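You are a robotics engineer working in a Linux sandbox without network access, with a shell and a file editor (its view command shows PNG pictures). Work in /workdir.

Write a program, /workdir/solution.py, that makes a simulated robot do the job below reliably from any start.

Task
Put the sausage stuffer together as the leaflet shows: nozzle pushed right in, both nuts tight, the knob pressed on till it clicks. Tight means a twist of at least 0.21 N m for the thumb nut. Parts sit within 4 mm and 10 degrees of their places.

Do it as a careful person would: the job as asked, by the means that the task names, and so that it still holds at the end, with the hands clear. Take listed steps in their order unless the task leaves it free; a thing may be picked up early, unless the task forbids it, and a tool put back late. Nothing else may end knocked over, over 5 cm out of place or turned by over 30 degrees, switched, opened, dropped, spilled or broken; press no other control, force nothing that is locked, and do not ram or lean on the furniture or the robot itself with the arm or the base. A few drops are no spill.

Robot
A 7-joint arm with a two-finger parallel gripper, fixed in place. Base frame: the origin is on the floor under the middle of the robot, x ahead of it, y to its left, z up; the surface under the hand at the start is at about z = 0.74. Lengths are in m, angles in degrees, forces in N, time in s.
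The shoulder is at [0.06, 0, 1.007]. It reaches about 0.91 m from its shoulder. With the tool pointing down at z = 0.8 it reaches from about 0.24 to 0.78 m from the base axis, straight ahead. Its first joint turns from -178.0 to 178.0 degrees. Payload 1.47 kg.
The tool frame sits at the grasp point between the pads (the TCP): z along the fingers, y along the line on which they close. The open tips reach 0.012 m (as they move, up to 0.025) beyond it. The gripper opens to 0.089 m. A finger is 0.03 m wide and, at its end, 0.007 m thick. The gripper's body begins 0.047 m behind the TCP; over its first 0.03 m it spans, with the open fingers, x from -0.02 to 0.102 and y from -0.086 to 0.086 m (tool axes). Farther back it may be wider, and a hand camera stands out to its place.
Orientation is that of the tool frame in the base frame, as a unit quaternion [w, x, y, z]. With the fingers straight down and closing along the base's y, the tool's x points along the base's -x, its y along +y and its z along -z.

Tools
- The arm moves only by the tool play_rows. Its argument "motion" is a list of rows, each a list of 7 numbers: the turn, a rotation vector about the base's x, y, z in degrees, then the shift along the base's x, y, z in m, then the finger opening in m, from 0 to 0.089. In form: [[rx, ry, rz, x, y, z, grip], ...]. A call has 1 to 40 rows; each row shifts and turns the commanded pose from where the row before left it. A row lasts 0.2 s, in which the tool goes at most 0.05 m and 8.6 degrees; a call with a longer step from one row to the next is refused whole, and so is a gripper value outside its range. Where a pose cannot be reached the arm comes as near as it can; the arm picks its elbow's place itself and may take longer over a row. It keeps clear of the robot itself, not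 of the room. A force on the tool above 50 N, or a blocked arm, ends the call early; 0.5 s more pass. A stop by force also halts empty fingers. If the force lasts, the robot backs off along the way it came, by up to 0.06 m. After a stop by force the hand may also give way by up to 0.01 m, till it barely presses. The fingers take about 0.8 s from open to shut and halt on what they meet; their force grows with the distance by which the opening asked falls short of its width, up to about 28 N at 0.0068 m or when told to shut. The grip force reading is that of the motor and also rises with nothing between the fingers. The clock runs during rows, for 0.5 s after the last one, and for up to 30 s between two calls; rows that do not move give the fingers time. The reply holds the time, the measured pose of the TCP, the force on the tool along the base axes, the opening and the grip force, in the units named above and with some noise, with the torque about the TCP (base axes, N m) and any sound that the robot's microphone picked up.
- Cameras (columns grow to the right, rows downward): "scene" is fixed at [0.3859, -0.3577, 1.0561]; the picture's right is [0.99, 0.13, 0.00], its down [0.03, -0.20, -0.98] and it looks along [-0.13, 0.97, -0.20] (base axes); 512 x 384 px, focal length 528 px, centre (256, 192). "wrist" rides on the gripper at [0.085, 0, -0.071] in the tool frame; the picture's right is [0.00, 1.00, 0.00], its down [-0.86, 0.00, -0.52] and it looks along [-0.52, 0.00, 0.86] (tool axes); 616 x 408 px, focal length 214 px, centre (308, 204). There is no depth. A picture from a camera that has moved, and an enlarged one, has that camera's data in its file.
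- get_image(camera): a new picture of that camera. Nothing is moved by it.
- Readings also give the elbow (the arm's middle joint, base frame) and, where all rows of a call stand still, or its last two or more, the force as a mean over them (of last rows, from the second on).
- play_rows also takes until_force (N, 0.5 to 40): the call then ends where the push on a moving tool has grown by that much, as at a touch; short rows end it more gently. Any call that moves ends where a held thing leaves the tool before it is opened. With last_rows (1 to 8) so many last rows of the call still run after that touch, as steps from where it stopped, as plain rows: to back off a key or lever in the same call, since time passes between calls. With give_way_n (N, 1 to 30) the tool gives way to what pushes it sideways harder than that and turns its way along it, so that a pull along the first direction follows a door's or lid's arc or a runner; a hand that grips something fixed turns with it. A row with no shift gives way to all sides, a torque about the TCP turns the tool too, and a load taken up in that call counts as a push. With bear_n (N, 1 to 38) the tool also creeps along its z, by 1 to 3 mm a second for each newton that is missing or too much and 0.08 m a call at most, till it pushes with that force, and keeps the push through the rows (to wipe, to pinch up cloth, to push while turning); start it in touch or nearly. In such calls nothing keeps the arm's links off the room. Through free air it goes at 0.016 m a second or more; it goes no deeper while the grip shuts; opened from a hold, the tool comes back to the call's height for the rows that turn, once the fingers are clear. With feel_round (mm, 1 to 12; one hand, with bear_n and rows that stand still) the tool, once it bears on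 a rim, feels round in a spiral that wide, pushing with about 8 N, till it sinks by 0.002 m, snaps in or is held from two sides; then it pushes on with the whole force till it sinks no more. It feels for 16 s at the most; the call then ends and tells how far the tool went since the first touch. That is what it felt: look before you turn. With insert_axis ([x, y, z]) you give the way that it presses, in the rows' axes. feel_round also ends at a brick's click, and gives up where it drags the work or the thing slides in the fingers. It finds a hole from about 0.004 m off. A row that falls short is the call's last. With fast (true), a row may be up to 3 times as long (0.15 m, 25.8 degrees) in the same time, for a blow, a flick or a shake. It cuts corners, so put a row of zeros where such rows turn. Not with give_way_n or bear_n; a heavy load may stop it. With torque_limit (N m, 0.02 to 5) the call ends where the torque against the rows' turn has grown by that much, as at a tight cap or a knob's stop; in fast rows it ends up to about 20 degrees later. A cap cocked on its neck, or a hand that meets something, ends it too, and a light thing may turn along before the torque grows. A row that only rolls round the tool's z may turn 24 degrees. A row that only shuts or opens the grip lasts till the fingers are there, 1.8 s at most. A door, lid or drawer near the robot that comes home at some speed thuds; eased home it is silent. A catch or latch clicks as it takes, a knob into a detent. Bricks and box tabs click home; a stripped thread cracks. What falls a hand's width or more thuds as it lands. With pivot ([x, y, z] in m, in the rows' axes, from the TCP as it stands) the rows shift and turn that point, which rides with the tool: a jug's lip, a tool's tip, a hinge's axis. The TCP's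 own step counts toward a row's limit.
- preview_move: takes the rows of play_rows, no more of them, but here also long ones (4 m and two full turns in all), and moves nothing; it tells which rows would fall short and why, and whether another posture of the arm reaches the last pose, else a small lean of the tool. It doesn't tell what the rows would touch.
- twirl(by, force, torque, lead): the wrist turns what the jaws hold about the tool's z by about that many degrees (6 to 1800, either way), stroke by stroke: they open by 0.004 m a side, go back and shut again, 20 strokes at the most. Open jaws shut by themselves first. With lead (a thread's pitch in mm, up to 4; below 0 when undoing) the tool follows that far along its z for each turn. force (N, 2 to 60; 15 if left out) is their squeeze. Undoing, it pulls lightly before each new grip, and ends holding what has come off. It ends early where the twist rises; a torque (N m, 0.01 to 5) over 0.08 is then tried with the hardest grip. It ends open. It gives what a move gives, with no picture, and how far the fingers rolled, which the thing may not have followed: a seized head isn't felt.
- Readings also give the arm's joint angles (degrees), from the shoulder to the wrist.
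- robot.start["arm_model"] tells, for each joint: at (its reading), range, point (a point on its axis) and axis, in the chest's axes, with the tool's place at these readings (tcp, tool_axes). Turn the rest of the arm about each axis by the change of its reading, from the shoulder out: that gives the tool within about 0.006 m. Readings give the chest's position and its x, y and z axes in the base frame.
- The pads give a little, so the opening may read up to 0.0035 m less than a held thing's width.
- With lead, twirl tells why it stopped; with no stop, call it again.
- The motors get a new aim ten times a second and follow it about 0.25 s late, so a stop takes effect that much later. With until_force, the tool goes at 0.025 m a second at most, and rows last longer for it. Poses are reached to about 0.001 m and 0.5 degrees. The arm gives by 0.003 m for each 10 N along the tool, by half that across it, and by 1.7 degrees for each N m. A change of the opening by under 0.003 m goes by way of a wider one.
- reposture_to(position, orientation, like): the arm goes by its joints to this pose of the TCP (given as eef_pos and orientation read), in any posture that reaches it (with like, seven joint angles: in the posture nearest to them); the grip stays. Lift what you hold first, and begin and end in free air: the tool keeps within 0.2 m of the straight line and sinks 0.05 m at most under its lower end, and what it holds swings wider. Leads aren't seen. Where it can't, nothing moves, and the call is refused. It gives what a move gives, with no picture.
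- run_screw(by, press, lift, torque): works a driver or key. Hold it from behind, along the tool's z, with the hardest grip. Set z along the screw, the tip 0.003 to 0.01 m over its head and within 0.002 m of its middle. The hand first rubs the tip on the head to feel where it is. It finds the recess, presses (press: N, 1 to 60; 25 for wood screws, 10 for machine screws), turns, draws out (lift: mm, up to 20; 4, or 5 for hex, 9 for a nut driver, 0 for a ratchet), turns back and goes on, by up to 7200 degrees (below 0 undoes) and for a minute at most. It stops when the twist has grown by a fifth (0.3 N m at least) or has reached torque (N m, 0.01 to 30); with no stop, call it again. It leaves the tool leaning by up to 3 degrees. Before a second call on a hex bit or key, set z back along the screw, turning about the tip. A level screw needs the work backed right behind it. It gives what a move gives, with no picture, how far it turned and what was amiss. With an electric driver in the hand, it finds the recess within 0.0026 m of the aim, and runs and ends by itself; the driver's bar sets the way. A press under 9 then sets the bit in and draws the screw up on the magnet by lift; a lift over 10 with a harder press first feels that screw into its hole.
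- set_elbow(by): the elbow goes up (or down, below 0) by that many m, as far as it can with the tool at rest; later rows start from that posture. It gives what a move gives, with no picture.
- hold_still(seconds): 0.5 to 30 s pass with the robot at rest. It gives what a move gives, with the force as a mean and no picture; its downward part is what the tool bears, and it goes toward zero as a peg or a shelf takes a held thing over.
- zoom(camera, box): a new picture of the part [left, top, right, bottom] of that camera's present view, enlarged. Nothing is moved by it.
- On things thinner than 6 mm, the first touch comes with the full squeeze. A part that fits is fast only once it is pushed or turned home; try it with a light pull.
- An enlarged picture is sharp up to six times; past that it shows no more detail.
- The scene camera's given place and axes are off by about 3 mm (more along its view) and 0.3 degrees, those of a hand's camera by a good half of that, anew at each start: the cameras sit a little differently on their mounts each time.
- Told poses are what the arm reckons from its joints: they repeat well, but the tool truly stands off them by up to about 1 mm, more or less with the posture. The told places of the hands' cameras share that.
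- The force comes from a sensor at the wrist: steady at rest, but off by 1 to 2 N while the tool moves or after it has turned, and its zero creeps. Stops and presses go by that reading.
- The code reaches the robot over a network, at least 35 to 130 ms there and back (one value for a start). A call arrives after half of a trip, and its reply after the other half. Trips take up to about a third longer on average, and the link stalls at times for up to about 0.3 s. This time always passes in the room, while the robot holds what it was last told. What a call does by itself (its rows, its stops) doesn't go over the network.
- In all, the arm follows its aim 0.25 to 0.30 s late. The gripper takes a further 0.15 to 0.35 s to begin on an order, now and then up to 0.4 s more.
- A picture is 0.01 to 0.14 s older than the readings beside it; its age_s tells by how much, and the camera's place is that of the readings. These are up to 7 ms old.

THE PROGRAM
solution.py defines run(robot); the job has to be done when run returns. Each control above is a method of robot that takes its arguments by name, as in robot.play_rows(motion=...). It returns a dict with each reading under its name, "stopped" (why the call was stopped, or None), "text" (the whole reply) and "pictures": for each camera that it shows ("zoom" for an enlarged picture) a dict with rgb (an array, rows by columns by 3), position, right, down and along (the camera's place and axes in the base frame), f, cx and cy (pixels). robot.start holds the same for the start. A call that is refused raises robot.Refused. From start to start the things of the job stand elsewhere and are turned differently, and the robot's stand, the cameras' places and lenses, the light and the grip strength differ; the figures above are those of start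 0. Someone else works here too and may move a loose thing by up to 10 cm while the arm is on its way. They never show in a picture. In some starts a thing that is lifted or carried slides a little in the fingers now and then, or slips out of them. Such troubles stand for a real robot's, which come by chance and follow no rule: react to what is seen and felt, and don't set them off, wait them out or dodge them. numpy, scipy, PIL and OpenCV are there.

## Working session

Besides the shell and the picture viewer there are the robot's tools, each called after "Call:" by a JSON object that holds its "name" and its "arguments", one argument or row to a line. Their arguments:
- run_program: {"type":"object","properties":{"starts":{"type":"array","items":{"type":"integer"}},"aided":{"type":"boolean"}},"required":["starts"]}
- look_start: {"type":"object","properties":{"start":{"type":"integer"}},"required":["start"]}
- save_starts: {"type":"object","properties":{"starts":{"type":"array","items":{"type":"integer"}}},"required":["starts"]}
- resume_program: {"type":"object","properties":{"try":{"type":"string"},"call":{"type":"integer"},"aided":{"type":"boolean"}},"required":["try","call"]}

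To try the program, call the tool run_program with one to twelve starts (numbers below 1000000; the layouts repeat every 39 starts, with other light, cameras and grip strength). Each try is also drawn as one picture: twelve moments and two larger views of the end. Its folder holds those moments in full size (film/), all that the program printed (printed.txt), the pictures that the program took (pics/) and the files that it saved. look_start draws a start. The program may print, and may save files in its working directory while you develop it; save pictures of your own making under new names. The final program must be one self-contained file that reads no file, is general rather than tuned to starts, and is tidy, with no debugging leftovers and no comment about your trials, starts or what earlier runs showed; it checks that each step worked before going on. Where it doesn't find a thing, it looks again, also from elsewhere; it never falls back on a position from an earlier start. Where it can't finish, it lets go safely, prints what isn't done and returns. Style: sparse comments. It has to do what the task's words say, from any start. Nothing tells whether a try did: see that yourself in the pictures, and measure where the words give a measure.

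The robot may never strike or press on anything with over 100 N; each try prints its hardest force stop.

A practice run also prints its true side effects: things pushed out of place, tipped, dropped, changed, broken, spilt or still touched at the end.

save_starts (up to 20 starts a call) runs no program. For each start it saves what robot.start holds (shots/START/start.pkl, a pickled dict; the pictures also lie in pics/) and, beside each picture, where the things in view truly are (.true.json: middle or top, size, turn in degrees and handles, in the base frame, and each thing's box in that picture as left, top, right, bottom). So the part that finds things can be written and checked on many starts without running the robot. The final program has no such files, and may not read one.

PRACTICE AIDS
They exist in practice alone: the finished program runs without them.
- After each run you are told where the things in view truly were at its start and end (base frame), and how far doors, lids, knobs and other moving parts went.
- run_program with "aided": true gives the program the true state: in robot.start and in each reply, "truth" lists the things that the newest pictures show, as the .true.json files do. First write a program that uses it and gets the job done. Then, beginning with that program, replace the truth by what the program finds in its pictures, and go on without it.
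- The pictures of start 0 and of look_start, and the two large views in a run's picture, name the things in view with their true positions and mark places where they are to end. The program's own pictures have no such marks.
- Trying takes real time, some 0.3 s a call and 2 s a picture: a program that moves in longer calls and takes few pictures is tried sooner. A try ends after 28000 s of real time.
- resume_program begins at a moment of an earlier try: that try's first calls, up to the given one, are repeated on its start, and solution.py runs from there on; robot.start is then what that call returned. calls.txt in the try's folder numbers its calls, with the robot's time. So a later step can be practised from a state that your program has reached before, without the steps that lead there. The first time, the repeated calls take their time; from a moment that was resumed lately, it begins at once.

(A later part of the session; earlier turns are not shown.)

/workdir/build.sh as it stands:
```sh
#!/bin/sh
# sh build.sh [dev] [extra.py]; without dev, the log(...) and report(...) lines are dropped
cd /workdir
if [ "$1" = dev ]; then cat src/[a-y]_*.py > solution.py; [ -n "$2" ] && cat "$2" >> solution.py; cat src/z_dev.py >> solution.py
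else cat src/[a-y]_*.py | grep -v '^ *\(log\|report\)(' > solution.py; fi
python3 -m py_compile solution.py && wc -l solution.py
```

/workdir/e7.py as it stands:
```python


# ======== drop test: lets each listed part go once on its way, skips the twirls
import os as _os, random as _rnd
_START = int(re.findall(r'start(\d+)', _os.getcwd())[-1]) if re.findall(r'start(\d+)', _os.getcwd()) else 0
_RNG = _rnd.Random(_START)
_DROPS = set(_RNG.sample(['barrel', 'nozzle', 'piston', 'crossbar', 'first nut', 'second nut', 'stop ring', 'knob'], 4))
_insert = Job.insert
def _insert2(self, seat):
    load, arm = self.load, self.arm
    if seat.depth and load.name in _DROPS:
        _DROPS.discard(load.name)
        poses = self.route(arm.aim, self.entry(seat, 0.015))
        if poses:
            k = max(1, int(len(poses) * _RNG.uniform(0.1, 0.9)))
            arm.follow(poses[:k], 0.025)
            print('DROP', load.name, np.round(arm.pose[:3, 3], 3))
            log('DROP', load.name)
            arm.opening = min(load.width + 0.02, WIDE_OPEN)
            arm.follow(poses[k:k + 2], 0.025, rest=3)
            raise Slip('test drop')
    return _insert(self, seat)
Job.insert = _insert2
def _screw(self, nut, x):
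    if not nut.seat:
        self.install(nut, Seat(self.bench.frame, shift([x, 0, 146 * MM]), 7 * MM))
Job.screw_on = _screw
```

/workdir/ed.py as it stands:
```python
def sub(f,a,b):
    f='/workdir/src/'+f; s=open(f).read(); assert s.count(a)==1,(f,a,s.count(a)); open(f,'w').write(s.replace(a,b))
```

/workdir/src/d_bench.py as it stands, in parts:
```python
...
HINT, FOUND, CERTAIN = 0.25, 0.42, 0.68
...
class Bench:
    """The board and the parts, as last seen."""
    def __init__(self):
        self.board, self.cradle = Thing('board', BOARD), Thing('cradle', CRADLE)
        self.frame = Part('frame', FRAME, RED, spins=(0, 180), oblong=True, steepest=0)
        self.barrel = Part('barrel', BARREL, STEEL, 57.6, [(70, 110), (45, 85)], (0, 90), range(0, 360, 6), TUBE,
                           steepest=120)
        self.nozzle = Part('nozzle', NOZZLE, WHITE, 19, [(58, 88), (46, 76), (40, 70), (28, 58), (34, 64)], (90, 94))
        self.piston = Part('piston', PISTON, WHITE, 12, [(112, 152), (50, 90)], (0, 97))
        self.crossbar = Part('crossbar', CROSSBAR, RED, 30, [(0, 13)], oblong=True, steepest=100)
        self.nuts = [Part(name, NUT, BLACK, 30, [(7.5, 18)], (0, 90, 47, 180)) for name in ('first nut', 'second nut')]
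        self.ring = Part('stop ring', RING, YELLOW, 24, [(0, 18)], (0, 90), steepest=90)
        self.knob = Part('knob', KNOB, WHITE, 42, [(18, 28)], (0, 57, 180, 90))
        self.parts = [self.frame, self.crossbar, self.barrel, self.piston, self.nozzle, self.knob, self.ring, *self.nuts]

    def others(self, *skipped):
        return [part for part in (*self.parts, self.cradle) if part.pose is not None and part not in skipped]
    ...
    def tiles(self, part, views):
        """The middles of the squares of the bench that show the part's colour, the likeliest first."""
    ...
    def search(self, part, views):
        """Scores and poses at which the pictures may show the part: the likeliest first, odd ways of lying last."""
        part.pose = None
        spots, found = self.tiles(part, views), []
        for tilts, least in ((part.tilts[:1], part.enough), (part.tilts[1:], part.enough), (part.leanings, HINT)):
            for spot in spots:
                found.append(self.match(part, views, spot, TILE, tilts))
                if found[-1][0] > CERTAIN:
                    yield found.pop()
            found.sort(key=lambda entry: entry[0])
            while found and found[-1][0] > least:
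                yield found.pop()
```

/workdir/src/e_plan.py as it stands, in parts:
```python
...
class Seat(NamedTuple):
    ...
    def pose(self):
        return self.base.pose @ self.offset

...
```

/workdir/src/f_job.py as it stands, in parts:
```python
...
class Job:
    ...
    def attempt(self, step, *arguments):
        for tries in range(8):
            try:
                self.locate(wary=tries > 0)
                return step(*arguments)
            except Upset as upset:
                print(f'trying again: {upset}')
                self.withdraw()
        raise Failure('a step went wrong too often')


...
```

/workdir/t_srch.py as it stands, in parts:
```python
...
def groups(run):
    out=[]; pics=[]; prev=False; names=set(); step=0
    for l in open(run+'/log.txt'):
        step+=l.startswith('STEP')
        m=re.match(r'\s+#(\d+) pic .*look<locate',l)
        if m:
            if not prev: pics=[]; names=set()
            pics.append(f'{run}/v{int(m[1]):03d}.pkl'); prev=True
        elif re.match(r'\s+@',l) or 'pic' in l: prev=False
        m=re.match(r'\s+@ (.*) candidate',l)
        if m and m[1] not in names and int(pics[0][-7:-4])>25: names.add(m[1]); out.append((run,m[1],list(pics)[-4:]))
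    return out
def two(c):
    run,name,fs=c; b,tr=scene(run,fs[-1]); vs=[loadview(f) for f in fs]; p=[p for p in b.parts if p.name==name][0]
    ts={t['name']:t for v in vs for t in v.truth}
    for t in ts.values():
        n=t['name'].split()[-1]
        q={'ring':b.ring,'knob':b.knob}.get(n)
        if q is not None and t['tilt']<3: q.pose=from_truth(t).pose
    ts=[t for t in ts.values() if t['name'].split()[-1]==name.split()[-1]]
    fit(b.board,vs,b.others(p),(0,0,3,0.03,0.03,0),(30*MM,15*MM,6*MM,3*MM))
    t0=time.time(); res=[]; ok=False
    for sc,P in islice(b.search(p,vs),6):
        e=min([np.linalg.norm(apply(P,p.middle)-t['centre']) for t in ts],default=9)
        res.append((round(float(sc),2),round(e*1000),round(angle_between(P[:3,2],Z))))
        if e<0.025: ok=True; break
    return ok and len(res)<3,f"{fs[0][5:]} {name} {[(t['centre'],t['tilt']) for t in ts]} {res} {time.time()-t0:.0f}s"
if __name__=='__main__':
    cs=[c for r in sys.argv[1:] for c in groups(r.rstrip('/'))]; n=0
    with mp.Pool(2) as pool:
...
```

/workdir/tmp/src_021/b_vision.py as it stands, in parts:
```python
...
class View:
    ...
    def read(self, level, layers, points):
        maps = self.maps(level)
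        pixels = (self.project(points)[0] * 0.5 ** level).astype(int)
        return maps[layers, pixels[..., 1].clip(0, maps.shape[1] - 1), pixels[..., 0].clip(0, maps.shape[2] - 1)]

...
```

```bash
cd /workdir && cat > tmp/p1.py <<'EOF'
from ed import sub
sub('d_bench.py', '''        """Scores and poses at which the pictures may show the part: the likeliest first, odd ways of lying last."""
        part.pose = None
        spots, found = self.tiles(part, views), []
        for tilts, least in ((part.tilts[:1], part.enough), (part.tilts[1:], part.enough), (part.leanings, HINT)):
            for spot in spots:
''', '''        """Scores and poses at which the pictures may show the part, the likeliest first."""
        part.pose = None
        near, far, found = [], [], []
        for spot in self.tiles(part, views):
            (near if np.linalg.norm((spot - self.mishap)[:2]) < 0.17 else far).append(spot)
        for spots, tilts, least in ((near, part.tilts, part.enough), (near, part.leanings, part.enough),
                                    (far, part.tilts[:1], part.enough), (far, part.tilts[1:], HINT)):
            for spot in spots:
''')
sub('d_bench.py', '''self.ring, *self.nuts]
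''', '''self.ring, *self.nuts]
        self.mishap = np.full(3, np.inf)    # where the hand was when something last went wrong
''')
sub('f_job.py', '''                print(f'trying again: {upset}')
''', '''                print(f'trying again: {upset}')
                self.bench.mishap = self.arm.pose[:3, 3]
''')
s=open('t_srch.py').read()
s=s.replace("step=0\n","step=0; last=None; mis=None\n").replace("        step+=l.startswith('STEP')\n","""        m=re.search(r' p=(\\[.*?\\])',l)
        if m and 'withdraw<attempt' in l and last: mis=last; last=None
        elif m and 'withdraw' not in l: last=eval(m[1])
""").replace("list(pics)[-4:]))","list(pics)[-4:],mis))").replace("run,name,fs=c; b,tr","run,name,fs,mis=c; b,tr").replace("    t0=time.time(); res","    if mis: b.mishap=np.array(mis)\n    t0=time.time(); res").replace("{res} {time","{mis} {res} {time").replace("for r in sys.argv[1:] for c in groups(r.rstrip('/'))]","for r in sys.argv[1:] for c in groups(r.rstrip('/'))[:6]]")
open('t_srch.py','w').write(s)
EOF
python3 tmp/p1.py; grep -n "left the tool" -A4 runs/022_start46/log.txt | cut -c1-200;  export OMP_NUM_THREADS=1; time timeout 570 python3 t_srch.py runs/022_start4[67] runs/022_start5*
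```

```text
123:  #85 go<travel<insert t=250/413 p=[0.2765, 0.4751, 0.8916] F=[0.4, 0.5, -1.2] g=0.0 q=[47, 16, 20, 111, -7, 54, 145] stopped in row 32: the held thing left the tool; the commanded pose is
124-  #86 grip<withdraw<carry t=251/414 p=[0.2768, 0.4759, 0.893] F=[0.1, 0.4, -0.4] g=0.0121 q=[47, 15, 20, 111, -7, 55, 145] 
125-  #87 nudge<withdraw<carry t=254/417 p=[0.2762, 0.4754, 1.0579] F=[0.0, 0.1, -0.4] g=0.0121 q=[46, 9, 21, 92, -4, 80, 142] 
126-  #88 go<travel<views_round t=256/418 p=[0.2683, 0.4664, 0.9761] F=[-0.1, 0.3, -0.5] g=0.0121 q=[44, 8, 23, 107, -4, 66, 113] 
127-  #89 grip<views_round<verify t=258/419 p=[0.2683, 0.4665, 0.9761] F=[0.1, 0.1, -0.3] g=0.0877 q=[44, 8, 23, 107, -4, 66, 113] 
ok  022_start46/v045.pkl barrel [([0.153, 0.384, 0.779], 90)] [0.2415, 0.4431, 0.8985] [(0.54, 1, 90)] 34s
ok  022_start46/v095.pkl barrel [([0.202, 0.406, 0.811], 16)] [0.2683, 0.4667, 0.9759] [(0.45, 1, 16)] 151s
BAD 022_start46/v120.pkl barrel [([0.202, 0.406, 0.811], 16)] [0.2683, 0.4667, 0.9759] [(0.39, 251, 116), (0.38, 188, 91), (0.37, 1, 16)] 229s
BAD 022_start46/v144.pkl barrel [([0.202, 0.406, 0.811], 16)] [0.2683, 0.4667, 0.9759] [(0.44, 258, 43), (0.45, 330, 90), (0.36, 286, 92), (0.36, 191, 92), (0.35, 58, 0), (0.35, 186, 85)] 210s
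ok  022_start47/v043.pkl barrel [([0.131, 0.492, 0.809], 0)] [0.1322, 0.4978, 0.8964] [(0.57, 3, 0)] 26s
BAD 022_start47/v091.pkl nozzle [([0.179, 0.448, 0.784], 123)] [0.159, 0.4318, 0.8294] [(0.6, 90, 29), (0.56, 108, 25), (0.56, 1, 123)] 66s
ok  022_start47/v116.pkl nozzle [([0.179, 0.448, 0.784], 123)] [0.159, 0.4318, 0.8294] [(0.55, 0, 123)] 94s
ok  022_start47/v140.pkl nozzle [([0.179, 0.448, 0.784], 123)] [0.159, 0.4318, 0.8294] [(0.6, 1, 124)] 61s
ok  022_start51/v064.pkl nozzle [([0.467, 0.31, 0.777], 85)] [0.3998, 0.267, 0.8265] [(0.68, 2, 84)] 7s
ok  022_start51/v134.pkl crossbar [([0.482, -0.202, 0.76], 0)] [0.4886, -0.1728, 0.8292] [(0.9, 1, 0)] 0s
ok  022_start51/v179.pkl first nut [([0.471, -0.119, 0.763], 180)] [0.4618, -0.0591, 0.9538] [(0.87, 92, 0), (0.66, 0, 180)] 6s
ok  022_start51/v251.pkl first nut [([0.52, -0.126, 0.763], 0)] [0.502, -0.1475, 0.9831] [(0.91, 1, 8)] 1s
BAD 022_start51/v295.pkl second nut [([0.48, -0.024, 0.908], 0)] [0.4059, -0.0524, 0.8751] [(0.78, 165, 5), (0.77, 165, 5), (0.77, 164, 0), (0.78, 165, 8), (0.26, 594, 46)] 50s
ok  022_start51/v340.pkl stop ring [([0.413, 0.063, 0.763], 0)] [0.4136, 0.0596, 0.9124] [(0.53, 1, 3)] 4s
ok  022_start53/v125.pkl crossbar [([0.407, 0.533, 0.753], 30)] [0.311, 0.4379, 0.984] [(0.86, 1, 31)] 5s
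ok  022_start53/v136.pkl crossbar [([0.407, 0.533, 0.753], 30)] [0.3373, 0.4571, 0.984] [(0.85, 1, 31)] 5s
ok  022_start53/v147.pkl crossbar [([0.407, 0.533, 0.753], 30)] [0.3289, 0.4643, 0.9838] [(0.86, 1, 31)] 10s
ok  022_start53/v158.pkl crossbar [([0.407, 0.533, 0.753], 30)] [0.3289, 0.465, 0.984] [(0.86, 1, 31)] 8s
ok  022_start53/v169.pkl crossbar [([0.407, 0.533, 0.753], 30)] [0.3372, 0.4566, 0.9846] [(0.85, 1, 31)] 5s
ok  022_start53/v180.pkl crossbar [([0.407, 0.533, 0.753], 30)] [0.3294, 0.4646, 0.9846] [(0.85, 1, 31)] 5s
16 20
real	8m12.712s
user	16m12.275s
sys	0m0.389s
```

```bash
cd /workdir && sh build.sh dev e7.py && rm -rf tmp/src_025 && cp -r src tmp/src_025
```

```text
1835 solution.py
```

Call:
{"name": "run_program", "arguments": {
  "starts": [41,46,47,49,51,53,42,43,48,50],
  "aided": true
}}

```text
start 41: the program ran to its end; ended at 890 s after 352 calls; force stops 0; side effects: none; picture: runs/025_start41/film.png
truly, at the start (base frame, m): stuffer barrel middle [0.364, 0.25, 0.809], turned -61.0 degrees; stuffer nozzle middle [0.436, 0.46, 0.771], turned -90.0 degrees; stuffer piston middle [0.341, 0.121, 0.837], turned 174.0 degrees; stuffer crossbar middle [0.53, 0.016, 0.76], turned 154.0 degrees; stop ring middle [0.354, 0.326, 0.763], turned -158.0 degrees; thumb nut middle [0.403, 0.066, 0.763], turned -151.0 degrees; thumb nut middle [0.311, -0.009, 0.763], turned 57.0 degrees; palm knob middle [0.348, -0.118, 0.771], turned -175.0 degrees; stuffer frame middle [0.48, 0.19, 0.83], turned -90.0 degrees; long blue board middle [0.45, 0.19, 0.756], turned -90.0 degrees
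truly, at the end (base frame, m): stuffer barrel middle [0.468, 0.191, 0.823], turned -90.0 degrees; stuffer nozzle middle [0.403, 0.191, 0.784], turned -91.0 degrees; stuffer piston middle [0.48, 0.191, 0.856], turned 19.0 degrees; stuffer crossbar middle [0.48, 0.19, 0.885], turned -90.0 degrees; stop ring middle [0.354, 0.326, 0.763], turned -158.0 degrees; thumb nut middle [0.616, 0.2, 0.749], turned -11.0 degrees; thumb nut middle [0.48, 0.126, 0.908], turned 77.0 degrees; palm knob middle [0.348, -0.118, 0.771], turned -175.0 degrees; sausage stuffer leaflet middle [0.727, 0.19, 0.873], turned -90.0 degrees; stuffer frame middle [0.48, 0.19, 0.83], turned -90.0 degrees; long blue board middle [0.45, 0.19, 0.756], turned -90.0 degrees
DROP nozzle [0.381 0.223 0.911]
trying again: test drop
DROP piston [0.39 0.12 0.96]
trying again: test drop
DROP second nut [0.541 0.242 0.936]
trying again: test drop
trying again: the second nut could not be taken where it lay
trying again: the second nut could not be taken where it lay
trying again: the second nut could not be taken where it lay
trying again: the second nut could not be taken where it lay
trying again: the second nut could not be taken where it lay
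trying again: the second nut could not be taken where it lay
trying again: the second nut could not be taken where it lay
Stopped: a step went wrong too often. Not done: second nut tight, stop ring on the rod, knob clicked on

start 46: the program ran to its end; ended at 1030 s after 372 calls; force stops 0; side effects: none; picture: runs/025_start46/film.png
truly, at the start (base frame, m): stuffer barrel middle [0.137, 0.397, 0.809], turned 17.0 degrees; stuffer nozzle middle [0.054, 0.634, 0.771], turned -45.0 degrees; stuffer piston middle [0.258, 0.258, 0.837], turned 113.0 degrees; stuffer crossbar middle [0.513, 0.18, 0.76], turned 35.0 degrees; stop ring middle [0.293, 0.614, 0.763], turned 37.0 degrees; thumb nut middle [0.26, 0.358, 0.763], turned -123.0 degrees; thumb nut middle [0.325, 0.218, 0.763], turned 72.0 degrees; palm knob middle [0.358, 0.151, 0.771], turned -106.0 degrees; stuffer frame middle [0.276, 0.474, 0.83], turned -45.0 degrees; long blue board middle [0.255, 0.453, 0.756], turned -45.0 degrees
truly, at the end (base frame, m): stuffer barrel middle [0.268, 0.466, 0.823], turned -45.0 degrees; stuffer nozzle middle [0.221, 0.42, 0.784], turned 120.0 degrees; stuffer piston middle [0.276, 0.474, 0.856], turned 128.0 degrees; stuffer crossbar middle [0.275, 0.475, 0.885], turned 135.0 degrees; stop ring middle [0.293, 0.614, 0.763], turned 37.0 degrees; thumb nut middle [0.282, 0.369, 0.768], turned -64.0 degrees; thumb nut middle [0.325, 0.218, 0.763], turned 72.0 degrees; palm knob middle [0.358, 0.151, 0.771], turned -106.0 degrees; stuffer frame middle [0.276, 0.474, 0.83], turned -45.0 degrees; long blue board middle [0.255, 0.453, 0.756], turned -45.0 degrees; sausage stuffer leaflet middle [0.478, 0.623, 0.873], turned -47.0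 degrees
DROP barrel [0.21  0.41  0.892]
trying again: test drop
DROP nozzle [0.176 0.444 0.841]
trying again: test drop
DROP crossbar [0.426 0.371 0.877]
trying again: test drop
DROP first nut [0.26  0.357 0.865]
trying again: test drop
trying again: there is no free way
trying again: there is no free way
trying again: there is no free way
trying again: there is no free way
trying again: there is no free way
trying again: there is no free way
trying again: there is no free way
Stopped: a step went wrong too often. Not done: first nut tight, second nut tight, stop ring on the rod, knob clicked on

start 47: the program ran to its end; ended at 762 s after 328 calls; force stops 0; side effects: none; picture: runs/025_start47/film.png
truly, at the start (base frame, m): stuffer barrel middle [0.132, 0.625, 0.809], turned 47.0 degrees; stuffer nozzle middle [0.018, 0.669, 0.771], turned -45.0 degrees; stuffer piston middle [0.423, 0.167, 0.837], turned 48.0 degrees; stuffer crossbar middle [0.398, 0.364, 0.76], turned 135.0 degrees; stop ring middle [0.209, 0.289, 0.763], turned 46.0 degrees; thumb nut middle [0.265, 0.305, 0.763], turned 70.0 degrees; thumb nut middle [0.314, 0.182, 0.763], turned 165.0 degrees; palm knob middle [0.37, 0.213, 0.771], turned 0.0 degrees; stuffer frame middle [0.24, 0.509, 0.83], turned -45.0 degrees; long blue board middle [0.219, 0.488, 0.756], turned -45.0 degrees; sausage stuffer leaflet middle [0.445, 0.647, 0.873], turned -45.0 degrees
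truly, at the end (base frame, m): stuffer barrel middle [0.233, 0.501, 0.823], turned -45.0 degrees; stuffer nozzle middle [0.187, 0.454, 0.784], turned 136.0 degrees; stuffer piston middle [0.241, 0.509, 0.856], turned 97.0 degrees; stuffer crossbar middle [0.241, 0.509, 0.885], turned 135.0 degrees; stop ring middle [0.241, 0.509, 0.901], turned 43.0 degrees; thumb nut middle [0.195, 0.554, 0.908], turned 86.0 degrees; thumb nut middle [0.286, 0.464, 0.908], turned -178.0 degrees; palm knob middle [0.241, 0.509, 0.943], turned 44.0 degrees; stuffer frame middle [0.24, 0.509, 0.83], turned -45.0 degrees; long blue board middle [0.219, 0.488, 0.756], turned -45.0 degrees; sausage stuffer leaflet middle [0.445, 0.647, 0.873], turned -45.0 degrees
DROP barrel [0.24  0.649 0.882]
trying again: test drop
trying again: the part slipped out of the fingers
DROP crossbar [0.438 0.431 0.827]
trying again: test drop
DROP first nut [0.461 0.329 0.838]
trying again: test drop
DROP second nut [0.397 0.436 0.912]
trying again: test drop
The stuffer is put together.

start 49: the program ran to its end; ended at 787 s after 247 calls; force stops 0; side effects: none; picture: runs/025_start49/film.png
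truly, at the start (base frame, m): stuffer barrel middle [0.524, 0.285, 0.809], turned -65.0 degrees; stuffer nozzle middle [0.436, 0.41, 0.771], turned -90.0 degrees; stuffer piston middle [0.463, -0.059, 0.837], turned -82.0 degrees; stuffer crossbar middle [0.315, -0.047, 0.76], turned -80.0 degrees; stop ring middle [0.585, 0.18, 0.763], turned -155.0 degrees; thumb nut middle [0.39, -0.01, 0.763], turned -90.0 degrees; thumb nut middle [0.404, -0.055, 0.763], turned -80.0 degrees; palm knob middle [0.414, -0.147, 0.771], turned -108.0 degrees; stuffer frame middle [0.48, 0.14, 0.83], turned -90.0 degrees; long blue board middle [0.45, 0.14, 0.756], turned -90.0 degrees; sausage stuffer leaflet middle [0.72, 0.127, 0.873], turned -90.0 degrees
truly, at the end (base frame, m): stuffer barrel middle [0.469, 0.14, 0.823], turned -90.0 degrees; stuffer nozzle middle [0.404, 0.139, 0.785], turned 87.0 degrees; stuffer piston middle [0.618, 0.189, 0.814], turned -67.0 degrees; stuffer crossbar middle [0.315, -0.047, 0.76], turned -80.0 degrees; stop ring middle [0.585, 0.18, 0.763], turned -155.0 degrees; thumb nut middle [0.39, -0.01, 0.763], turned -90.0 degrees; thumb nut middle [0.404, -0.055, 0.763], turned -80.0 degrees; palm knob middle [0.414, -0.147, 0.771], turned -108.0 degrees; sausage stuffer leaflet middle [0.723, 0.126, 0.873], turned -90.0 degrees; stuffer frame middle [0.48, 0.14, 0.83], turned -90.0 degrees; long blue board middle [0.45, 0.14, 0.756], turned -90.0 degrees
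DROP barrel [0.573 0.251 0.884]
trying again: test drop
DROP nozzle [0.415 0.281 0.826]
trying again: test drop
DROP piston [0.542 0.12  1.037]
trying again: test drop
Stopped: not to be seen: piston. Not done: piston in the barrel, crossbar on the posts, first nut tight, second nut tight, stop ring on the rod, knob clicked on

start 51: the program ran to its end; ended at 886 s after 346 calls; force stops 0; side effects: none; picture: runs/025_start51/film.png
truly, at the start (base frame, m): stuffer barrel middle [0.308, -0.003, 0.809], turned -162.0 degrees; stuffer nozzle middle [0.436, 0.31, 0.771], turned -90.0 degrees; stuffer piston middle [0.315, -0.118, 0.837], turned -109.0 degrees; stuffer crossbar middle [0.513, -0.213, 0.76], turned 174.0 degrees; stop ring middle [0.306, 0.219, 0.763], turned 159.0 degrees; thumb nut middle [0.379, -0.13, 0.763], turned -176.0 degrees; thumb nut middle [0.314, -0.185, 0.763], turned 155.0 degrees; palm knob middle [0.353, -0.259, 0.771], turned 116.0 degrees; stuffer frame middle [0.48, 0.04, 0.83], turned -90.0 degrees; long blue board middle [0.45, 0.04, 0.756], turned -90.0 degrees
truly, at the end (base frame, m): stuffer barrel middle [0.469, 0.04, 0.823], turned -90.0 degrees; stuffer nozzle middle [0.404, 0.04, 0.784], turned -74.0 degrees; stuffer piston middle [0.48, 0.04, 0.856], turned -79.0 degrees; stuffer crossbar middle [0.481, 0.04, 0.885], turned -90.0 degrees; stop ring middle [0.306, 0.219, 0.763], turned 159.0 degrees; thumb nut middle [0.379, -0.13, 0.763], turned -176.0 degrees; thumb nut middle [0.615, 0.039, 0.753], turned -141.0 degrees; palm knob middle [0.353, -0.259, 0.771], turned 116.0 degrees; sausage stuffer leaflet middle [0.727, 0.041, 0.873], turned -90.0 degrees; stuffer frame middle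 [0.48, 0.04, 0.83], turned -90.0 degrees; long blue board middle [0.45, 0.04, 0.756], turned -90.0 degrees
trying again: the barrel is not where it was
trying again: the nozzle is not to be seen in its place
DROP crossbar [ 0.524 -0.152  0.827]
trying again: test drop
DROP first nut [ 0.519 -0.107  0.912]
trying again: test drop
trying again: the part slipped out of the fingers
trying again: the first nut could not be taken where it lay
trying again: the first nut could not be taken where it lay
trying again: the first nut could not be taken where it lay
trying again: the first nut could not be taken where it lay
trying again: the first nut could not be taken where it lay
trying again: the first nut could not be taken where it lay
Stopped: a step went wrong too often. Not done: first nut tight, second nut tight, stop ring on the rod, knob clicked on

start 53: the program ran to its end; ended at 825 s after 283 calls; force stops 0; side effects: stuffer nut0 on the floor; picture: runs/025_start53/film.png
truly, at the start (base frame, m): stuffer barrel middle [0.136, 0.424, 0.809], turned 136.0 degrees; stuffer nozzle middle [0.089, 0.598, 0.771], turned -45.0 degrees; stuffer piston middle [0.23, 0.383, 0.837], turned -19.0 degrees; stuffer crossbar middle [0.456, 0.292, 0.76], turned -74.0 degrees; stop ring middle [0.461, 0.409, 0.763], turned 166.0 degrees; thumb nut middle [0.297, 0.296, 0.763], turned 100.0 degrees; thumb nut middle [0.428, 0.206, 0.763], turned 53.0 degrees; palm knob middle [0.458, 0.141, 0.771], turned -121.0 degrees
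truly, at the end (base frame, m): stuffer barrel middle [0.303, 0.43, 0.823], turned -47.0 degrees; stuffer nozzle middle [0.255, 0.386, 0.784], turned -46.0 degrees; stuffer piston middle [0.311, 0.438, 0.856], turned -21.0 degrees; stuffer crossbar middle [0.311, 0.437, 0.885], turned -45.0 degrees; thumb nut middle [0.428, 0.206, 0.763], turned 53.0 degrees; palm knob middle [0.458, 0.141, 0.771], turned -121.0 degrees; stuffer frame middle [0.311, 0.438, 0.83], turned -45.0 degrees; long blue board middle [0.29, 0.417, 0.756], turned -45.0 degrees
DROP crossbar [0.346 0.426 0.986]
trying again: the crossbar is not to be seen in its place
trying again: the crossbar could not be taken where it lay
trying again: the crossbar could not be taken where it lay
trying again: the crossbar could not be taken where it lay
trying again: the crossbar could not be taken where it lay
DROP first nut [0.333 0.331 0.937]
trying again: test drop
Stopped: not to be seen: first nut. Not done: first nut tight, second nut tight, stop ring on the rod, knob clicked on

start 42: the program ran to its end; ended at 1060 s after 326 calls; force stops 0; side effects: none; picture: runs/025_start42/film.png
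truly, at the start (base frame, m): stuffer barrel middle [0.258, 0.671, 0.809], turned 76.0 degrees; stuffer nozzle middle [0.16, 0.739, 0.771], turned -45.0 degrees; stuffer piston middle [0.595, 0.26, 0.837], turned -133.0 degrees; stuffer crossbar middle [0.584, 0.447, 0.76], turned -154.0 degrees; stop ring middle [0.398, 0.367, 0.763], turned -92.0 degrees; thumb nut middle [0.404, 0.287, 0.754], turned 119.0 degrees; thumb nut middle [0.508, 0.359, 0.763], turned 121.0 degrees; palm knob middle [0.488, 0.231, 0.771], turned -67.0 degrees; long blue board middle [0.361, 0.559, 0.756], turned -45.0 degrees; stuffer frame middle [0.382, 0.58, 0.83], turned -45.0 degrees
truly, at the end (base frame, m): stuffer barrel middle [0.373, 0.572, 0.823], turned -45.0 degrees; stuffer nozzle middle [0.328, 0.526, 0.784], turned -40.0 degrees; stuffer piston middle [0.382, 0.58, 0.856], turned -94.0 degrees; stuffer crossbar middle [0.382, 0.58, 0.885], turned -45.0 degrees; stop ring middle [0.398, 0.367, 0.763], turned -92.0 degrees; thumb nut middle [0.422, 0.604, 0.779], turned -144.0 degrees; thumb nut middle [0.427, 0.535, 0.908], turned 137.0 degrees; palm knob middle [0.488, 0.231, 0.771], turned -67.0 degrees; stuffer frame middle [0.382, 0.58, 0.83], turned -45.0 degrees; long blue board middle [0.361, 0.559, 0.756], turned -45.0 degrees; sausage stuffer leaflet middle [0.551, 0.749, 0.873], turned -45.0 degrees
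DROP barrel [0.219 0.618 0.875]
trying again: test drop
DROP nozzle [0.184 0.703 0.826]
trying again: test drop
DROP piston [0.651 0.314 0.922]
trying again: test drop
DROP second nut [0.437 0.588 0.963]
trying again: test drop
trying again: the second nut could not be taken where it lay
trying again: the second nut could not be taken where it lay
trying again: the second nut could not be taken where it lay
trying again: the second nut could not be taken where it lay
trying again: the second nut could not be taken where it lay
trying again: the second nut could not be taken where it lay
trying again: the second nut could not be taken where it lay
Stopped: a step went wrong too often. Not done: second nut tight, stop ring on the rod, knob clicked on

start 43: the program ran to its end; ended at 922 s after 317 calls; force stops 0; side effects: none; picture: runs/025_start43/film.png
truly, at the start (base frame, m): stuffer barrel middle [0.275, 0.678, 0.809], turned -20.0 degrees; stuffer nozzle middle [0.124, 0.704, 0.771], turned -45.0 degrees; stuffer piston middle [0.219, 0.503, 0.837], turned -100.0 degrees; stuffer crossbar middle [0.569, 0.262, 0.76], turned -10.0 degrees; stop ring middle [0.322, 0.412, 0.763], turned -102.0 degrees; thumb nut middle [0.36, 0.325, 0.763], turned 81.0 degrees; thumb nut middle [0.431, 0.34, 0.763], turned 31.0 degrees; palm knob middle [0.447, 0.24, 0.771], turned 28.0 degrees; stuffer frame middle [0.346, 0.544, 0.83], turned -45.0 degrees; long blue board middle [0.325, 0.523, 0.756], turned -45.0 degrees; sausage stuffer leaflet middle [0.516, 0.714, 0.873], turned -45.0 degrees
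truly, at the end (base frame, m): stuffer barrel middle [0.351, 0.551, 0.826], turned 134.0 degrees; stuffer nozzle middle [0.124, 0.703, 0.771], turned -45.0 degrees; stuffer piston middle [0.219, 0.504, 0.837], turned -100.0 degrees; stuffer crossbar middle [0.569, 0.262, 0.76], turned -10.0 degrees; stop ring middle [0.322, 0.412, 0.763], turned -102.0 degrees; thumb nut middle [0.36, 0.325, 0.763], turned 81.0 degrees; thumb nut middle [0.431, 0.34, 0.763], turned 31.0 degrees; palm knob middle [0.447, 0.24, 0.771], turned 28.0 degrees; stuffer frame middle [0.347, 0.545, 0.83], turned -45.0 degrees; long blue board middle [0.325, 0.523, 0.756], turned -45.0 degrees
DROP barrel [0.341 0.562 1.019]
trying again: the barrel does not sit right
trying again: the barrel does not sit right
trying again: the barrel does not sit right
trying again: the barrel does not sit right
trying again: the nozzle could not be taken where it lay
trying again: there is no free way
trying again: the nozzle could not be taken where it lay
trying again: there is no free way
trying again: there is no free way
trying again: the nozzle could not be taken where it lay
trying again: the nozzle could not be taken where it lay
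trying again: the nozzle could not be taken where it lay
Stopped: a step went wrong too often. Not done: nozzle pushed in, piston in the barrel, crossbar on the posts, first nut tight, second nut tight, stop ring on the rod, knob clicked on

start 48: the program ran to its end; ended at 1551 s after 634 calls; force stops 0; side effects: stuffer knob on the floor; picture: runs/025_start48/film.png
truly, at the start (base frame, m): stuffer barrel middle [0.24, 0.572, 0.809], turned -20.0 degrees; stuffer nozzle middle [0.089, 0.598, 0.771], turned -45.0 degrees; stuffer piston middle [0.206, 0.308, 0.837], turned -148.0 degrees; stuffer crossbar middle [0.474, 0.332, 0.76], turned 76.0 degrees; stop ring middle [0.245, 0.35, 0.763], turned 147.0 degrees; thumb nut middle [0.26, 0.247, 0.763], turned 176.0 degrees; thumb nut middle [0.359, 0.226, 0.763], turned -3.0 degrees; palm knob middle [0.411, 0.093, 0.771], turned -50.0 degrees
truly, at the end (base frame, m): stuffer barrel middle [0.303, 0.431, 0.823], turned -48.0 degrees; stuffer nozzle middle [0.253, 0.389, 0.785], turned 134.0 degrees; stuffer piston middle [0.312, 0.439, 0.856], turned -150.0 degrees; stuffer crossbar middle [0.312, 0.439, 0.885], turned 135.0 degrees; stop ring middle [0.312, 0.439, 0.901], turned 36.0 degrees; thumb nut middle [0.357, 0.394, 0.908], turned 152.0 degrees; thumb nut middle [0.266, 0.484, 0.908], turned 39.0 degrees; palm knob middle [0.376, -0.076, 0.017], turned -138.0 degrees
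DROP nozzle [0.156 0.511 0.892]
trying again: test drop
trying again: the part slipped out of the fingers
trying again: the first nut does not keep still
trying again: the first nut does not keep still
DROP first nut [0.352 0.374 0.957]
trying again: the first nut is not to be seen in its place
DROP second nut [0.454 0.316 0.812]
trying again: test drop
trying again: the part slipped out of the fingers
trying again: the part slipped out of the fingers
trying again: the knob is not where it was
trying again: the knob is not to be seen in its place
Stopped: not to be seen: knob. Not done: knob clicked on

start 50: the program ran to its end; ended at 863 s after 265 calls; force stops 0; side effects: none; picture: runs/025_start50/film.png
truly, at the start (base frame, m): stuffer barrel middle [0.295, 0.167, 0.809], turned -85.0 degrees; stuffer nozzle middle [0.386, 0.36, 0.771], turned -90.0 degrees; stuffer piston middle [0.454, -0.067, 0.837], turned -170.0 degrees; stuffer crossbar middle [0.453, -0.225, 0.76], turned 150.0 degrees; stop ring middle [0.253, 0.028, 0.763], turned 90.0 degrees; thumb nut middle [0.3, -0.092, 0.763], turned 107.0 degrees; thumb nut middle [0.32, -0.161, 0.763], turned 6.0 degrees; palm knob middle [0.298, -0.252, 0.771], turned 30.0 degrees; stuffer frame middle [0.43, 0.09, 0.83], turned -90.0 degrees; long blue board middle [0.4, 0.09, 0.756], turned -90.0 degrees; sausage stuffer leaflet middle [0.68, 0.078, 0.873], turned -91.0 degrees
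truly, at the end (base frame, m): stuffer barrel middle [0.418, 0.09, 0.823], turned -89.0 degrees; stuffer nozzle middle [0.353, 0.088, 0.785], turned -88.0 degrees; stuffer piston middle [0.564, -0.021, 0.755], turned -44.0 degrees; stuffer crossbar middle [0.453, -0.225, 0.76], turned 150.0 degrees; stop ring middle [0.253, 0.028, 0.763], turned 90.0 degrees; thumb nut middle [0.3, -0.092, 0.763], turned 107.0 degrees; thumb nut middle [0.32, -0.161, 0.763], turned 6.0 degrees; palm knob middle [0.298, -0.252, 0.771], turned 30.0 degrees; sausage stuffer leaflet middle [0.687, 0.079, 0.873], turned -90.0 degrees; stuffer frame middle [0.43, 0.09, 0.83], turned -90.0 degrees; long blue board middle [0.4, 0.09, 0.756], turned -90.0 degrees
trying again: the barrel is not where it was
trying again: the part slipped out of the fingers
trying again: the barrel does not sit right
DROP piston [0.494 0.051 1.037]
trying again: test drop
trying again: the piston could not be taken where it lay
Stopped: not to be seen: piston. Not done: piston in the barrel, crossbar on the posts, first nut tight, second nut tight, stop ring on the rod, knob clicked on
```

```bash
cd /workdir
grep -n "DROP barrel" -A150 runs/025_start43/log.txt | grep "@\|verify \|short\|DROP" | cut -c1-170 | head -70
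```

```text
46:DROP barrel
50-  #33 grip<views_round<verify t=112/258 p=[0.3547, 0.5521, 0.9751] F=[0.0, 0.4, 0.2] g=0.0875 q=[55, 32, 10, 73, -5, 76, 113] 
54-   @ frame assembly 0.75 0.71 c=[346.6 544.6 830.5] tilt=0.0 yaw=134.9 ERR=[-0.4  0.6  0.5] true tilt=0 yaw=-45.0
55-   verify barrel [ 4.4 -3.1  8. ] [0.3 0.8 2.1] 0.59
56-   @ barrel verified c=[351.1 550.  825.9] tilt=5.4 yaw=143.0 ERR=[ 1.1 -1.  -0.1] true tilt=5 yaw=149.0
60-   @ barrel refit 0.67 moved 1.4 c=[350.  550.8 825.8] tilt=5.5 yaw=148.9 ERR=[-0.  -0.2 -0.2] true tilt=5 yaw=149.0
69-   @ stop ring studied 0.97 c=[322.3 411.2 762.9] tilt=0.0 yaw=0.0 ERR=[ 0.3 -0.8 -0.1] true tilt=0 yaw=-102.0
72-   @ barrel refit 0.67 moved 0.1 c=[349.9 550.7 825.9] tilt=5.4 yaw=148.9 ERR=[-0.1 -0.3 -0.1] true tilt=5 yaw=149.0
77-   @ barrel gripped, 150 edges c=[350.4 550.9 825.4] tilt=4.0 yaw=149.0 ERR=[-1.6  0.9 -1.6] true tilt=5 yaw=150.0
82-   @ barrel held c=[349.6 554.4 853.8] tilt=0.2 yaw=149.4 ERR=[-0.4  0.4 -1.2] true tilt=1 yaw=151.0
86-   @ barrel held c=[354.6 551.7 852.5] tilt=0.1 yaw=135.3 ERR=[-0.4  0.7 -1.5] true tilt=1 yaw=137.0
88-   @ frame assembly 0.73 0.49 c=[346.4 544.6 830.5] tilt=0.0 yaw=135.0 ERR=[0.4 0.6 0.5] true tilt=0 yaw=-45.0
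89-   @ frame as base c=[346.4 544.6 830.5] tilt=0.0 yaw=135.0 ERR=[0.4 0.6 0.5] true tilt=0 yaw=-45.0
93-   short barrel 4.1
96-   short barrel -1.2
100-  #66 grip<views_round<verify t=187/376 p=[0.3541, 0.5503, 0.9752] F=[-0.3, -0.3, -0.3] g=0.0886 q=[28, 43, 56, 71, -35, 83, -92] 
104-   @ frame assembly 0.75 0.69 c=[346.6 544.5 830.5] tilt=0.0 yaw=135.0 ERR=[-0.4 -0.5  0.5] true tilt=0 yaw=-45.0
105-   verify barrel [ 4.  -3.5  6.8] [0.7 0.7 2.3] 0.7
106-   @ barrel verified c=[351.2 550.  826.2] tilt=5.4 yaw=141.8 ERR=[0.2 0.  0.2] true tilt=5 yaw=142.0
110-   @ barrel refit 0.59 moved 0.2 c=[351.2 550.1 825.9] tilt=5.5 yaw=141.8 ERR=[ 0.2  0.1 -0.1] true tilt=5 yaw=142.0
116-   @ barrel gripped, 150 edges c=[351.1 550.1 825.6] tilt=4.3 yaw=141.9 ERR=[-0.9  0.1 -1.4] true tilt=4 yaw=142.0
120-   @ barrel held c=[348.4 550.5 853.9] tilt=4.9 yaw=141.7 ERR=[-0.6 -0.5 -1.1] true tilt=5 yaw=141.0
124-   @ barrel held c=[547.2 440.9 823.9] tilt=0.1 yaw=104.9 ERR=[-0.8 -0.1 -1.1] true tilt=1 yaw=105.0
128-   short barrel -0.8
137-   @ barrel studied 0.64 c=[547.9 439.6 809. ] tilt=0.0 yaw=104.5 ERR=[-0.1 -0.4  0. ] true tilt=0 yaw=105.0
140-   @ barrel refit 0.64 moved 0.3 c=[547.8 439.8 809. ] tilt=0.0 yaw=104.2 ERR=[-0.2 -0.2 -0. ] true tilt=0 yaw=105.0
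146-   @ barrel gripped, 151 edges c=[547.6 440.  809. ] tilt=0.1 yaw=104.2 ERR=[-0.4 -0.   0. ] true tilt=0 yaw=105.0
150-   @ barrel held c=[547.5 440.3 838.6] tilt=0.1 yaw=104.2 ERR=[-0.5  0.3 -0.4] true tilt=0 yaw=105.0
154-   @ barrel held c=[353.6 552.1 851.4] tilt=0.1 yaw=135.0 ERR=[-0.4  0.1  0.4] true tilt=0 yaw=135.0
156-   @ frame assembly 0.74 0.49 c=[346.5 544.6 830.5] tilt=0.0 yaw=135.1 ERR=[-0.5 -0.4  0.5] true tilt=0 yaw=-45.0
157-   @ frame as base c=[346.5 544.6 830.5] tilt=0.0 yaw=135.1 ERR=[-0.5 -0.4  0.5] true tilt=0 yaw=-45.0
161-   short barrel 5.4
164-   short barrel 0.4
168-  #112 grip<views_round<verify t=295/578 p=[0.3554, 0.5494, 0.9743] F=[0.0, -0.5, -0.3] g=0.0886 q=[28, 43, 54, 71, -34, 83, -93] 
172-   @ frame assembly 0.72 0.68 c=[346.5 544.8 830.5] tilt=0.0 yaw=135.0 ERR=[-0.5 -0.2  0.5] true tilt=0 yaw=-45.0
173-   verify barrel [ 4.1 -3.6  6.8] [0.8 0.9 2.3] 0.69
174-   @ barrel verified c=[351.  550.4 826.1] tilt=5.5 yaw=141.8 ERR=[ 0.  -0.6  0.1] true tilt=5 yaw=142.0
178-   @ barrel refit 0.64 moved 0.3 c=[351.2 550.4 825.8] tilt=5.5 yaw=141.6 ERR=[ 0.2 -0.6 -0.2] true tilt=5 yaw=142.0
184-   @ barrel gripped, 145 edges c=[351.7 550.4 825.4] tilt=4.3 yaw=141.8 ERR=[-0.3  0.4 -1.6] true tilt=4 yaw=141.0
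188-   @ barrel held c=[349.3 550.6 854. ] tilt=4.3 yaw=141.9 ERR=[-0.7 -0.4 -1. ] true tilt=5 yaw=141.0
192-   @ barrel held c=[547.5 439.1 823.9] tilt=0.6 yaw=104.5 ERR=[-0.5  0.1 -1.1] true tilt=0 yaw=104.0
196-   short barrel -1.1
```

```bash
cd /workdir && grep -n "DROP first" -A60 runs/025_start46/log.txt | cut -c1-190 | head -64
```

```text
299:DROP first nut
300-  #201 _insert2<carry<bring t=537/952 p=[0.2619, 0.3586, 0.9119] F=[-0.2, 0.5, 0.1] g=0.0496 q=[60, -8, 1, 135, 0, 52, 44]  heard: thud
301-  #202 nudge<withdraw<attempt t=540/954 p=[0.262, 0.3585, 1.0564] F=[0.0, 0.1, -0.1] g=0.0496 q=[62, -14, -1, 117, -1, 76, 44] 
302-  #203 go<travel<overlook t=543/956 p=[0.4038, 0.2454, 1.0502] F=[-0.3, 0.2, 0.4] g=0.0496 q=[58, -25, -20, 130, -8, 58, -4] 
303-  #204 pic wrist f=328 look<locate<attempt
304-  #205 go<travel<overlook t=547/961 p=[0.227, 0.4221, 1.0497] F=[-0.3, -0.1, -0.1] g=0.0496 q=[66, -16, 5, 124, -6, 58, 28] 
305-  #206 pic wrist f=327 look<locate<attempt
306-  #207 go<travel<overlook t=551/964 p=[0.0502, 0.599, 1.05] F=[-0.4, 0.1, -0.1] g=0.0496 q=[82, 16, 16, 87, -18, 69, 57] 
307-  #208 pic wrist f=328 look<locate<attempt
308-   @ first nut candidate 0.51 c=[282.1 371.3 768.6] tilt=79.5 yaw=106.9 ERR=[0.1 0.3 0.6] true tilt=90 yaw=-66.0
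309-  #209 go<travel<views_round t=586/1095 p=[0.282, 0.3715, 0.9837] F=[-0.1, -0.2, 0.1] g=0.0496 q=[59, -7, 0, 122, 0, 65, 80] 
310-  #210 grip<views_round<study t=587/1097 p=[0.282, 0.3716, 0.9837] F=[-0.3, 0.1, 0.1] g=0.0877 q=[59, -7, 0, 122, 0, 65, 80] 
311-  #211 pic wrist f=1287 look<views_round<study
312-  #212 go<travel<views_round t=592/1102 p=[0.2819, 0.3715, 0.984] F=[-0.5, 0.0, 0.4] g=0.0877 q=[70, -8, -11, 122, -1, 65, -79] 
313-  #213 pic wrist f=1286 look<views_round<study
314-   @ first nut studied 0.67 c=[282.1 371.3 769.6] tilt=85.4 yaw=113.1 ERR=[0.1 0.3 1.6] true tilt=90 yaw=-66.0
315-  #214 go<travel<take t=601/1120 p=[0.2837, 0.3717, 0.832] F=[-0.5, -0.2, 1.0] g=0.0465 q=[71, 0, -11, 147, -35, 21, -112] 
316-  #215 pic wrist f=1280 look<refit<take
317-   @ first nut refit 0.69 moved 1.8 c=[281.8 370.5 768. ] tilt=87.2 yaw=114.4 ERR=[-0.2 -0.5  0. ] true tilt=90 yaw=-66.0
318-  #216 pic wrist f=214 look<check_surroundings<take
319-  #217 take<carry<bring t=603/1124 p=[0.2794, 0.3694, 0.8301] F=[-0.3, -0.3, 0.8] g=0.0465 q=[71, 0, -10, 148, -36, 20, -112] 
320-  #218 feel<take<carry t=606/1126 p=[0.279, 0.3691, 0.7897] F=[0.1, 0.0, 0.3] g=0.0465 q=[70, 7, -12, 147, -46, 14, -102] 
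321-  #219 grip<take<carry t=608/1129 p=[0.279, 0.3692, 0.7898] F=[0.0, 0.1, 0.1] g=0.0301 q=[70, 7, -12, 147, -46, 14, -102] 
322-  #220 pic wrist f=816 look<look_at_load<take
323-   @ first nut gripped, 85 edges c=[281.8 370.4 768. ] tilt=87.2 yaw=114.4 ERR=[-0.2  0.4  0. ] true tilt=90 yaw=-66.0
324-  #221 nudge<lift<carry t=610/1133 p=[0.2792, 0.3695, 0.8197] F=[-0.3, 0.2, -0.3] g=0.0301 q=[70, 2, -10, 148, -38, 18, -110] 
325-  #222 pic wrist f=816 look<look_at_load<check_hold
326-   hold first nut 0.89 [0. 0. 0.] [ 0.  0. -0.]
327-   @ first nut held c=[282.  370.7 797.9] tilt=87.2 yaw=114.4 ERR=[ 0.  -0.3 -0.1] true tilt=90 yaw=-66.0
328-  #223 nudge<lift<carry t=641/1298 p=[0.2787, 0.3696, 0.85] F=[-0.3, 0.1, -0.5] g=0.0301 q=[70, -4, -9, 148, -32, 24, -115] 
329-  #224 go<travel<insert t=643/1300 p=[0.2787, 0.3694, 0.8045] F=[-0.1, 0.3, -0.2] g=0.0301 q=[68, 4, -9, 147, -40, 17, -108] 
330-  #225 pic wrist f=818 look<look_at_load<check_hold
331-   hold first nut 0.91 [ 0. -0.  0.] [0. 0. 0.]
332-   @ first nut held c=[281.4 370.4 782.7] tilt=87.9 yaw=114.4 ERR=[-0.6 -0.6 -0.3] true tilt=91 yaw=-64.0
333-  #226 place_exactly<insert<_insert2 t=644/1302 p=[0.2789, 0.3695, 0.7995] F=[-0.3, 0.6, -0.2] g=0.0301 q=[68, 5, -9, 147, -41, 16, -106] 
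334-  #227 feel<slide_in<insert t=646/1304 p=[0.2787, 0.3694, 0.7898] F=[-0.5, -0.7, 1.1] g=0.0301 q=[68, 7, -10, 147, -44, 14, -104] stopped in row 8: the force on the tool changed by as mu
335-   short first nut 0.1
336-  #228 grip<release<carry t=647/1306 p=[0.2787, 0.3694, 0.7898] F=[-0.1, -0.3, 0.2] g=0.0459 q=[68, 7, -10, 147, -44, 14, -104] 
337-  #229 nudge<release<carry t=649/1307 p=[0.2792, 0.3694, 0.8257] F=[0.1, -0.2, 0.1] g=0.0459 q=[68, 0, -7, 148, -35, 20, -112] 
338-  #230 go<travel<views_round t=652/1309 p=[0.2823, 0.37, 0.9847] F=[0.3, -0.3, -0.1] g=0.0459 q=[63, -8, -4, 123, -1, 65, -80] 
339-  #231 grip<views_round<study t=654/1310 p=[0.282, 0.3703, 0.984] F=[0.3, 0.0, -0.1] g=0.088 q=[63, -8, -4, 123, -1, 65, -80] 
340-  #232 pic wrist f=1287 look<views_round<study
341-  #233 go<travel<views_round t=659/1313 p=[0.2817, 0.3704, 0.9837] F=[0.1, 0.3, -1.0] g=0.088 q=[55, -8, 4, 122, 0, 65, 79] 
342-  #234 pic wrist f=1286 look<views_round<study
343-   @ first nut studied 0.65 c=[281.5 370.1 767.9] tilt=87.2 yaw=115.2 ERR=[-0.5  0.1 -0.1] true tilt=90 yaw=-66.0
344-  #235 nudge<withdraw<attempt t=663/1323 p=[0.2817, 0.3701, 1.059] F=[0.4, -0.1, -1.0] g=0.088 q=[55, -9, 4, 112, 1, 78, 79] 
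345-  #236 go<travel<take t=674/1345 p=[0.2787, 0.3675, 0.8301] F=[0.2, 0.1, 0.0] g=0.0459 q=[62, -1, -2, 149, -37, 19, -112] 
346-  #237 pic wrist f=1286 look<refit<take
347-   @ first nut refit 0.69 moved 0.4 c=[281.4 370.2 767.5] tilt=88.7 yaw=114.5 ERR=[-0.6  0.2 -0.5] true tilt=90 yaw=-66.0
348-  #238 pic wrist f=214 look<check_surroundings<take
349-  #239 take<carry<bring t=676/1348 p=[0.2791, 0.3675, 0.8296] F=[-0.2, 0.0, -0.1] g=0.0459 q=[62, -1, -2, 149, -37, 19, -111] 
350-  #240 feel<take<carry t=679/1351 p=[0.279, 0.3677, 0.7894] F=[0.1, 0.4, 0.0] g=0.0459 q=[62, 7, -4, 147, -50, 14, -99] 
351-  #241 grip<take<carry t=681/1354 p=[0.279, 0.3678, 0.7899] F=[0.3, -0.3, 0.8] g=0.0301 q=[61, 7, -4, 147, -50, 14, -99] 
352-  #242 pic wrist f=818 look<look_at_load<take
353-   @ first nut gripped, 81 edges c=[281.9 369.1 767.5] tilt=88.7 yaw=114.8 ERR=[-0.1  0.1 -0.5] true tilt=90 yaw=-65.0
354-  #243 nudge<lift<carry t=682/1357 p=[0.2787, 0.3673, 0.8197] F=[0.1, -0.4, -0.2] g=0.0301 q=[61, 1, -1, 149, -40, 18, -108] 
355-  #244 pic wrist f=818 look<look_at_load<check_hold
356-   hold first nut 0.98 [-0.  0. -0.] [-0. -0.  0.]
357-   @ first nut held c=[281.6 368.6 797.3] tilt=88.7 yaw=114.8 ERR=[-0.4 -0.4 -0.7] true tilt=90 yaw=-65.0
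358-  #245 nudge<lift<carry t=714/1448 p=[0.2784, 0.3677, 0.8497] F=[0.3, -0.4, -0.3] g=0.0301 q=[61, -4, 0, 148, -32, 22, -115] 
359-  #246 go<travel<insert t=715/1450 p=[0.2789, 0.3668, 0.8045] F=[0.3, -0.2, 0.1] g=0.0301 q=[60, 4, -1, 148, -45, 15, -104] 
```

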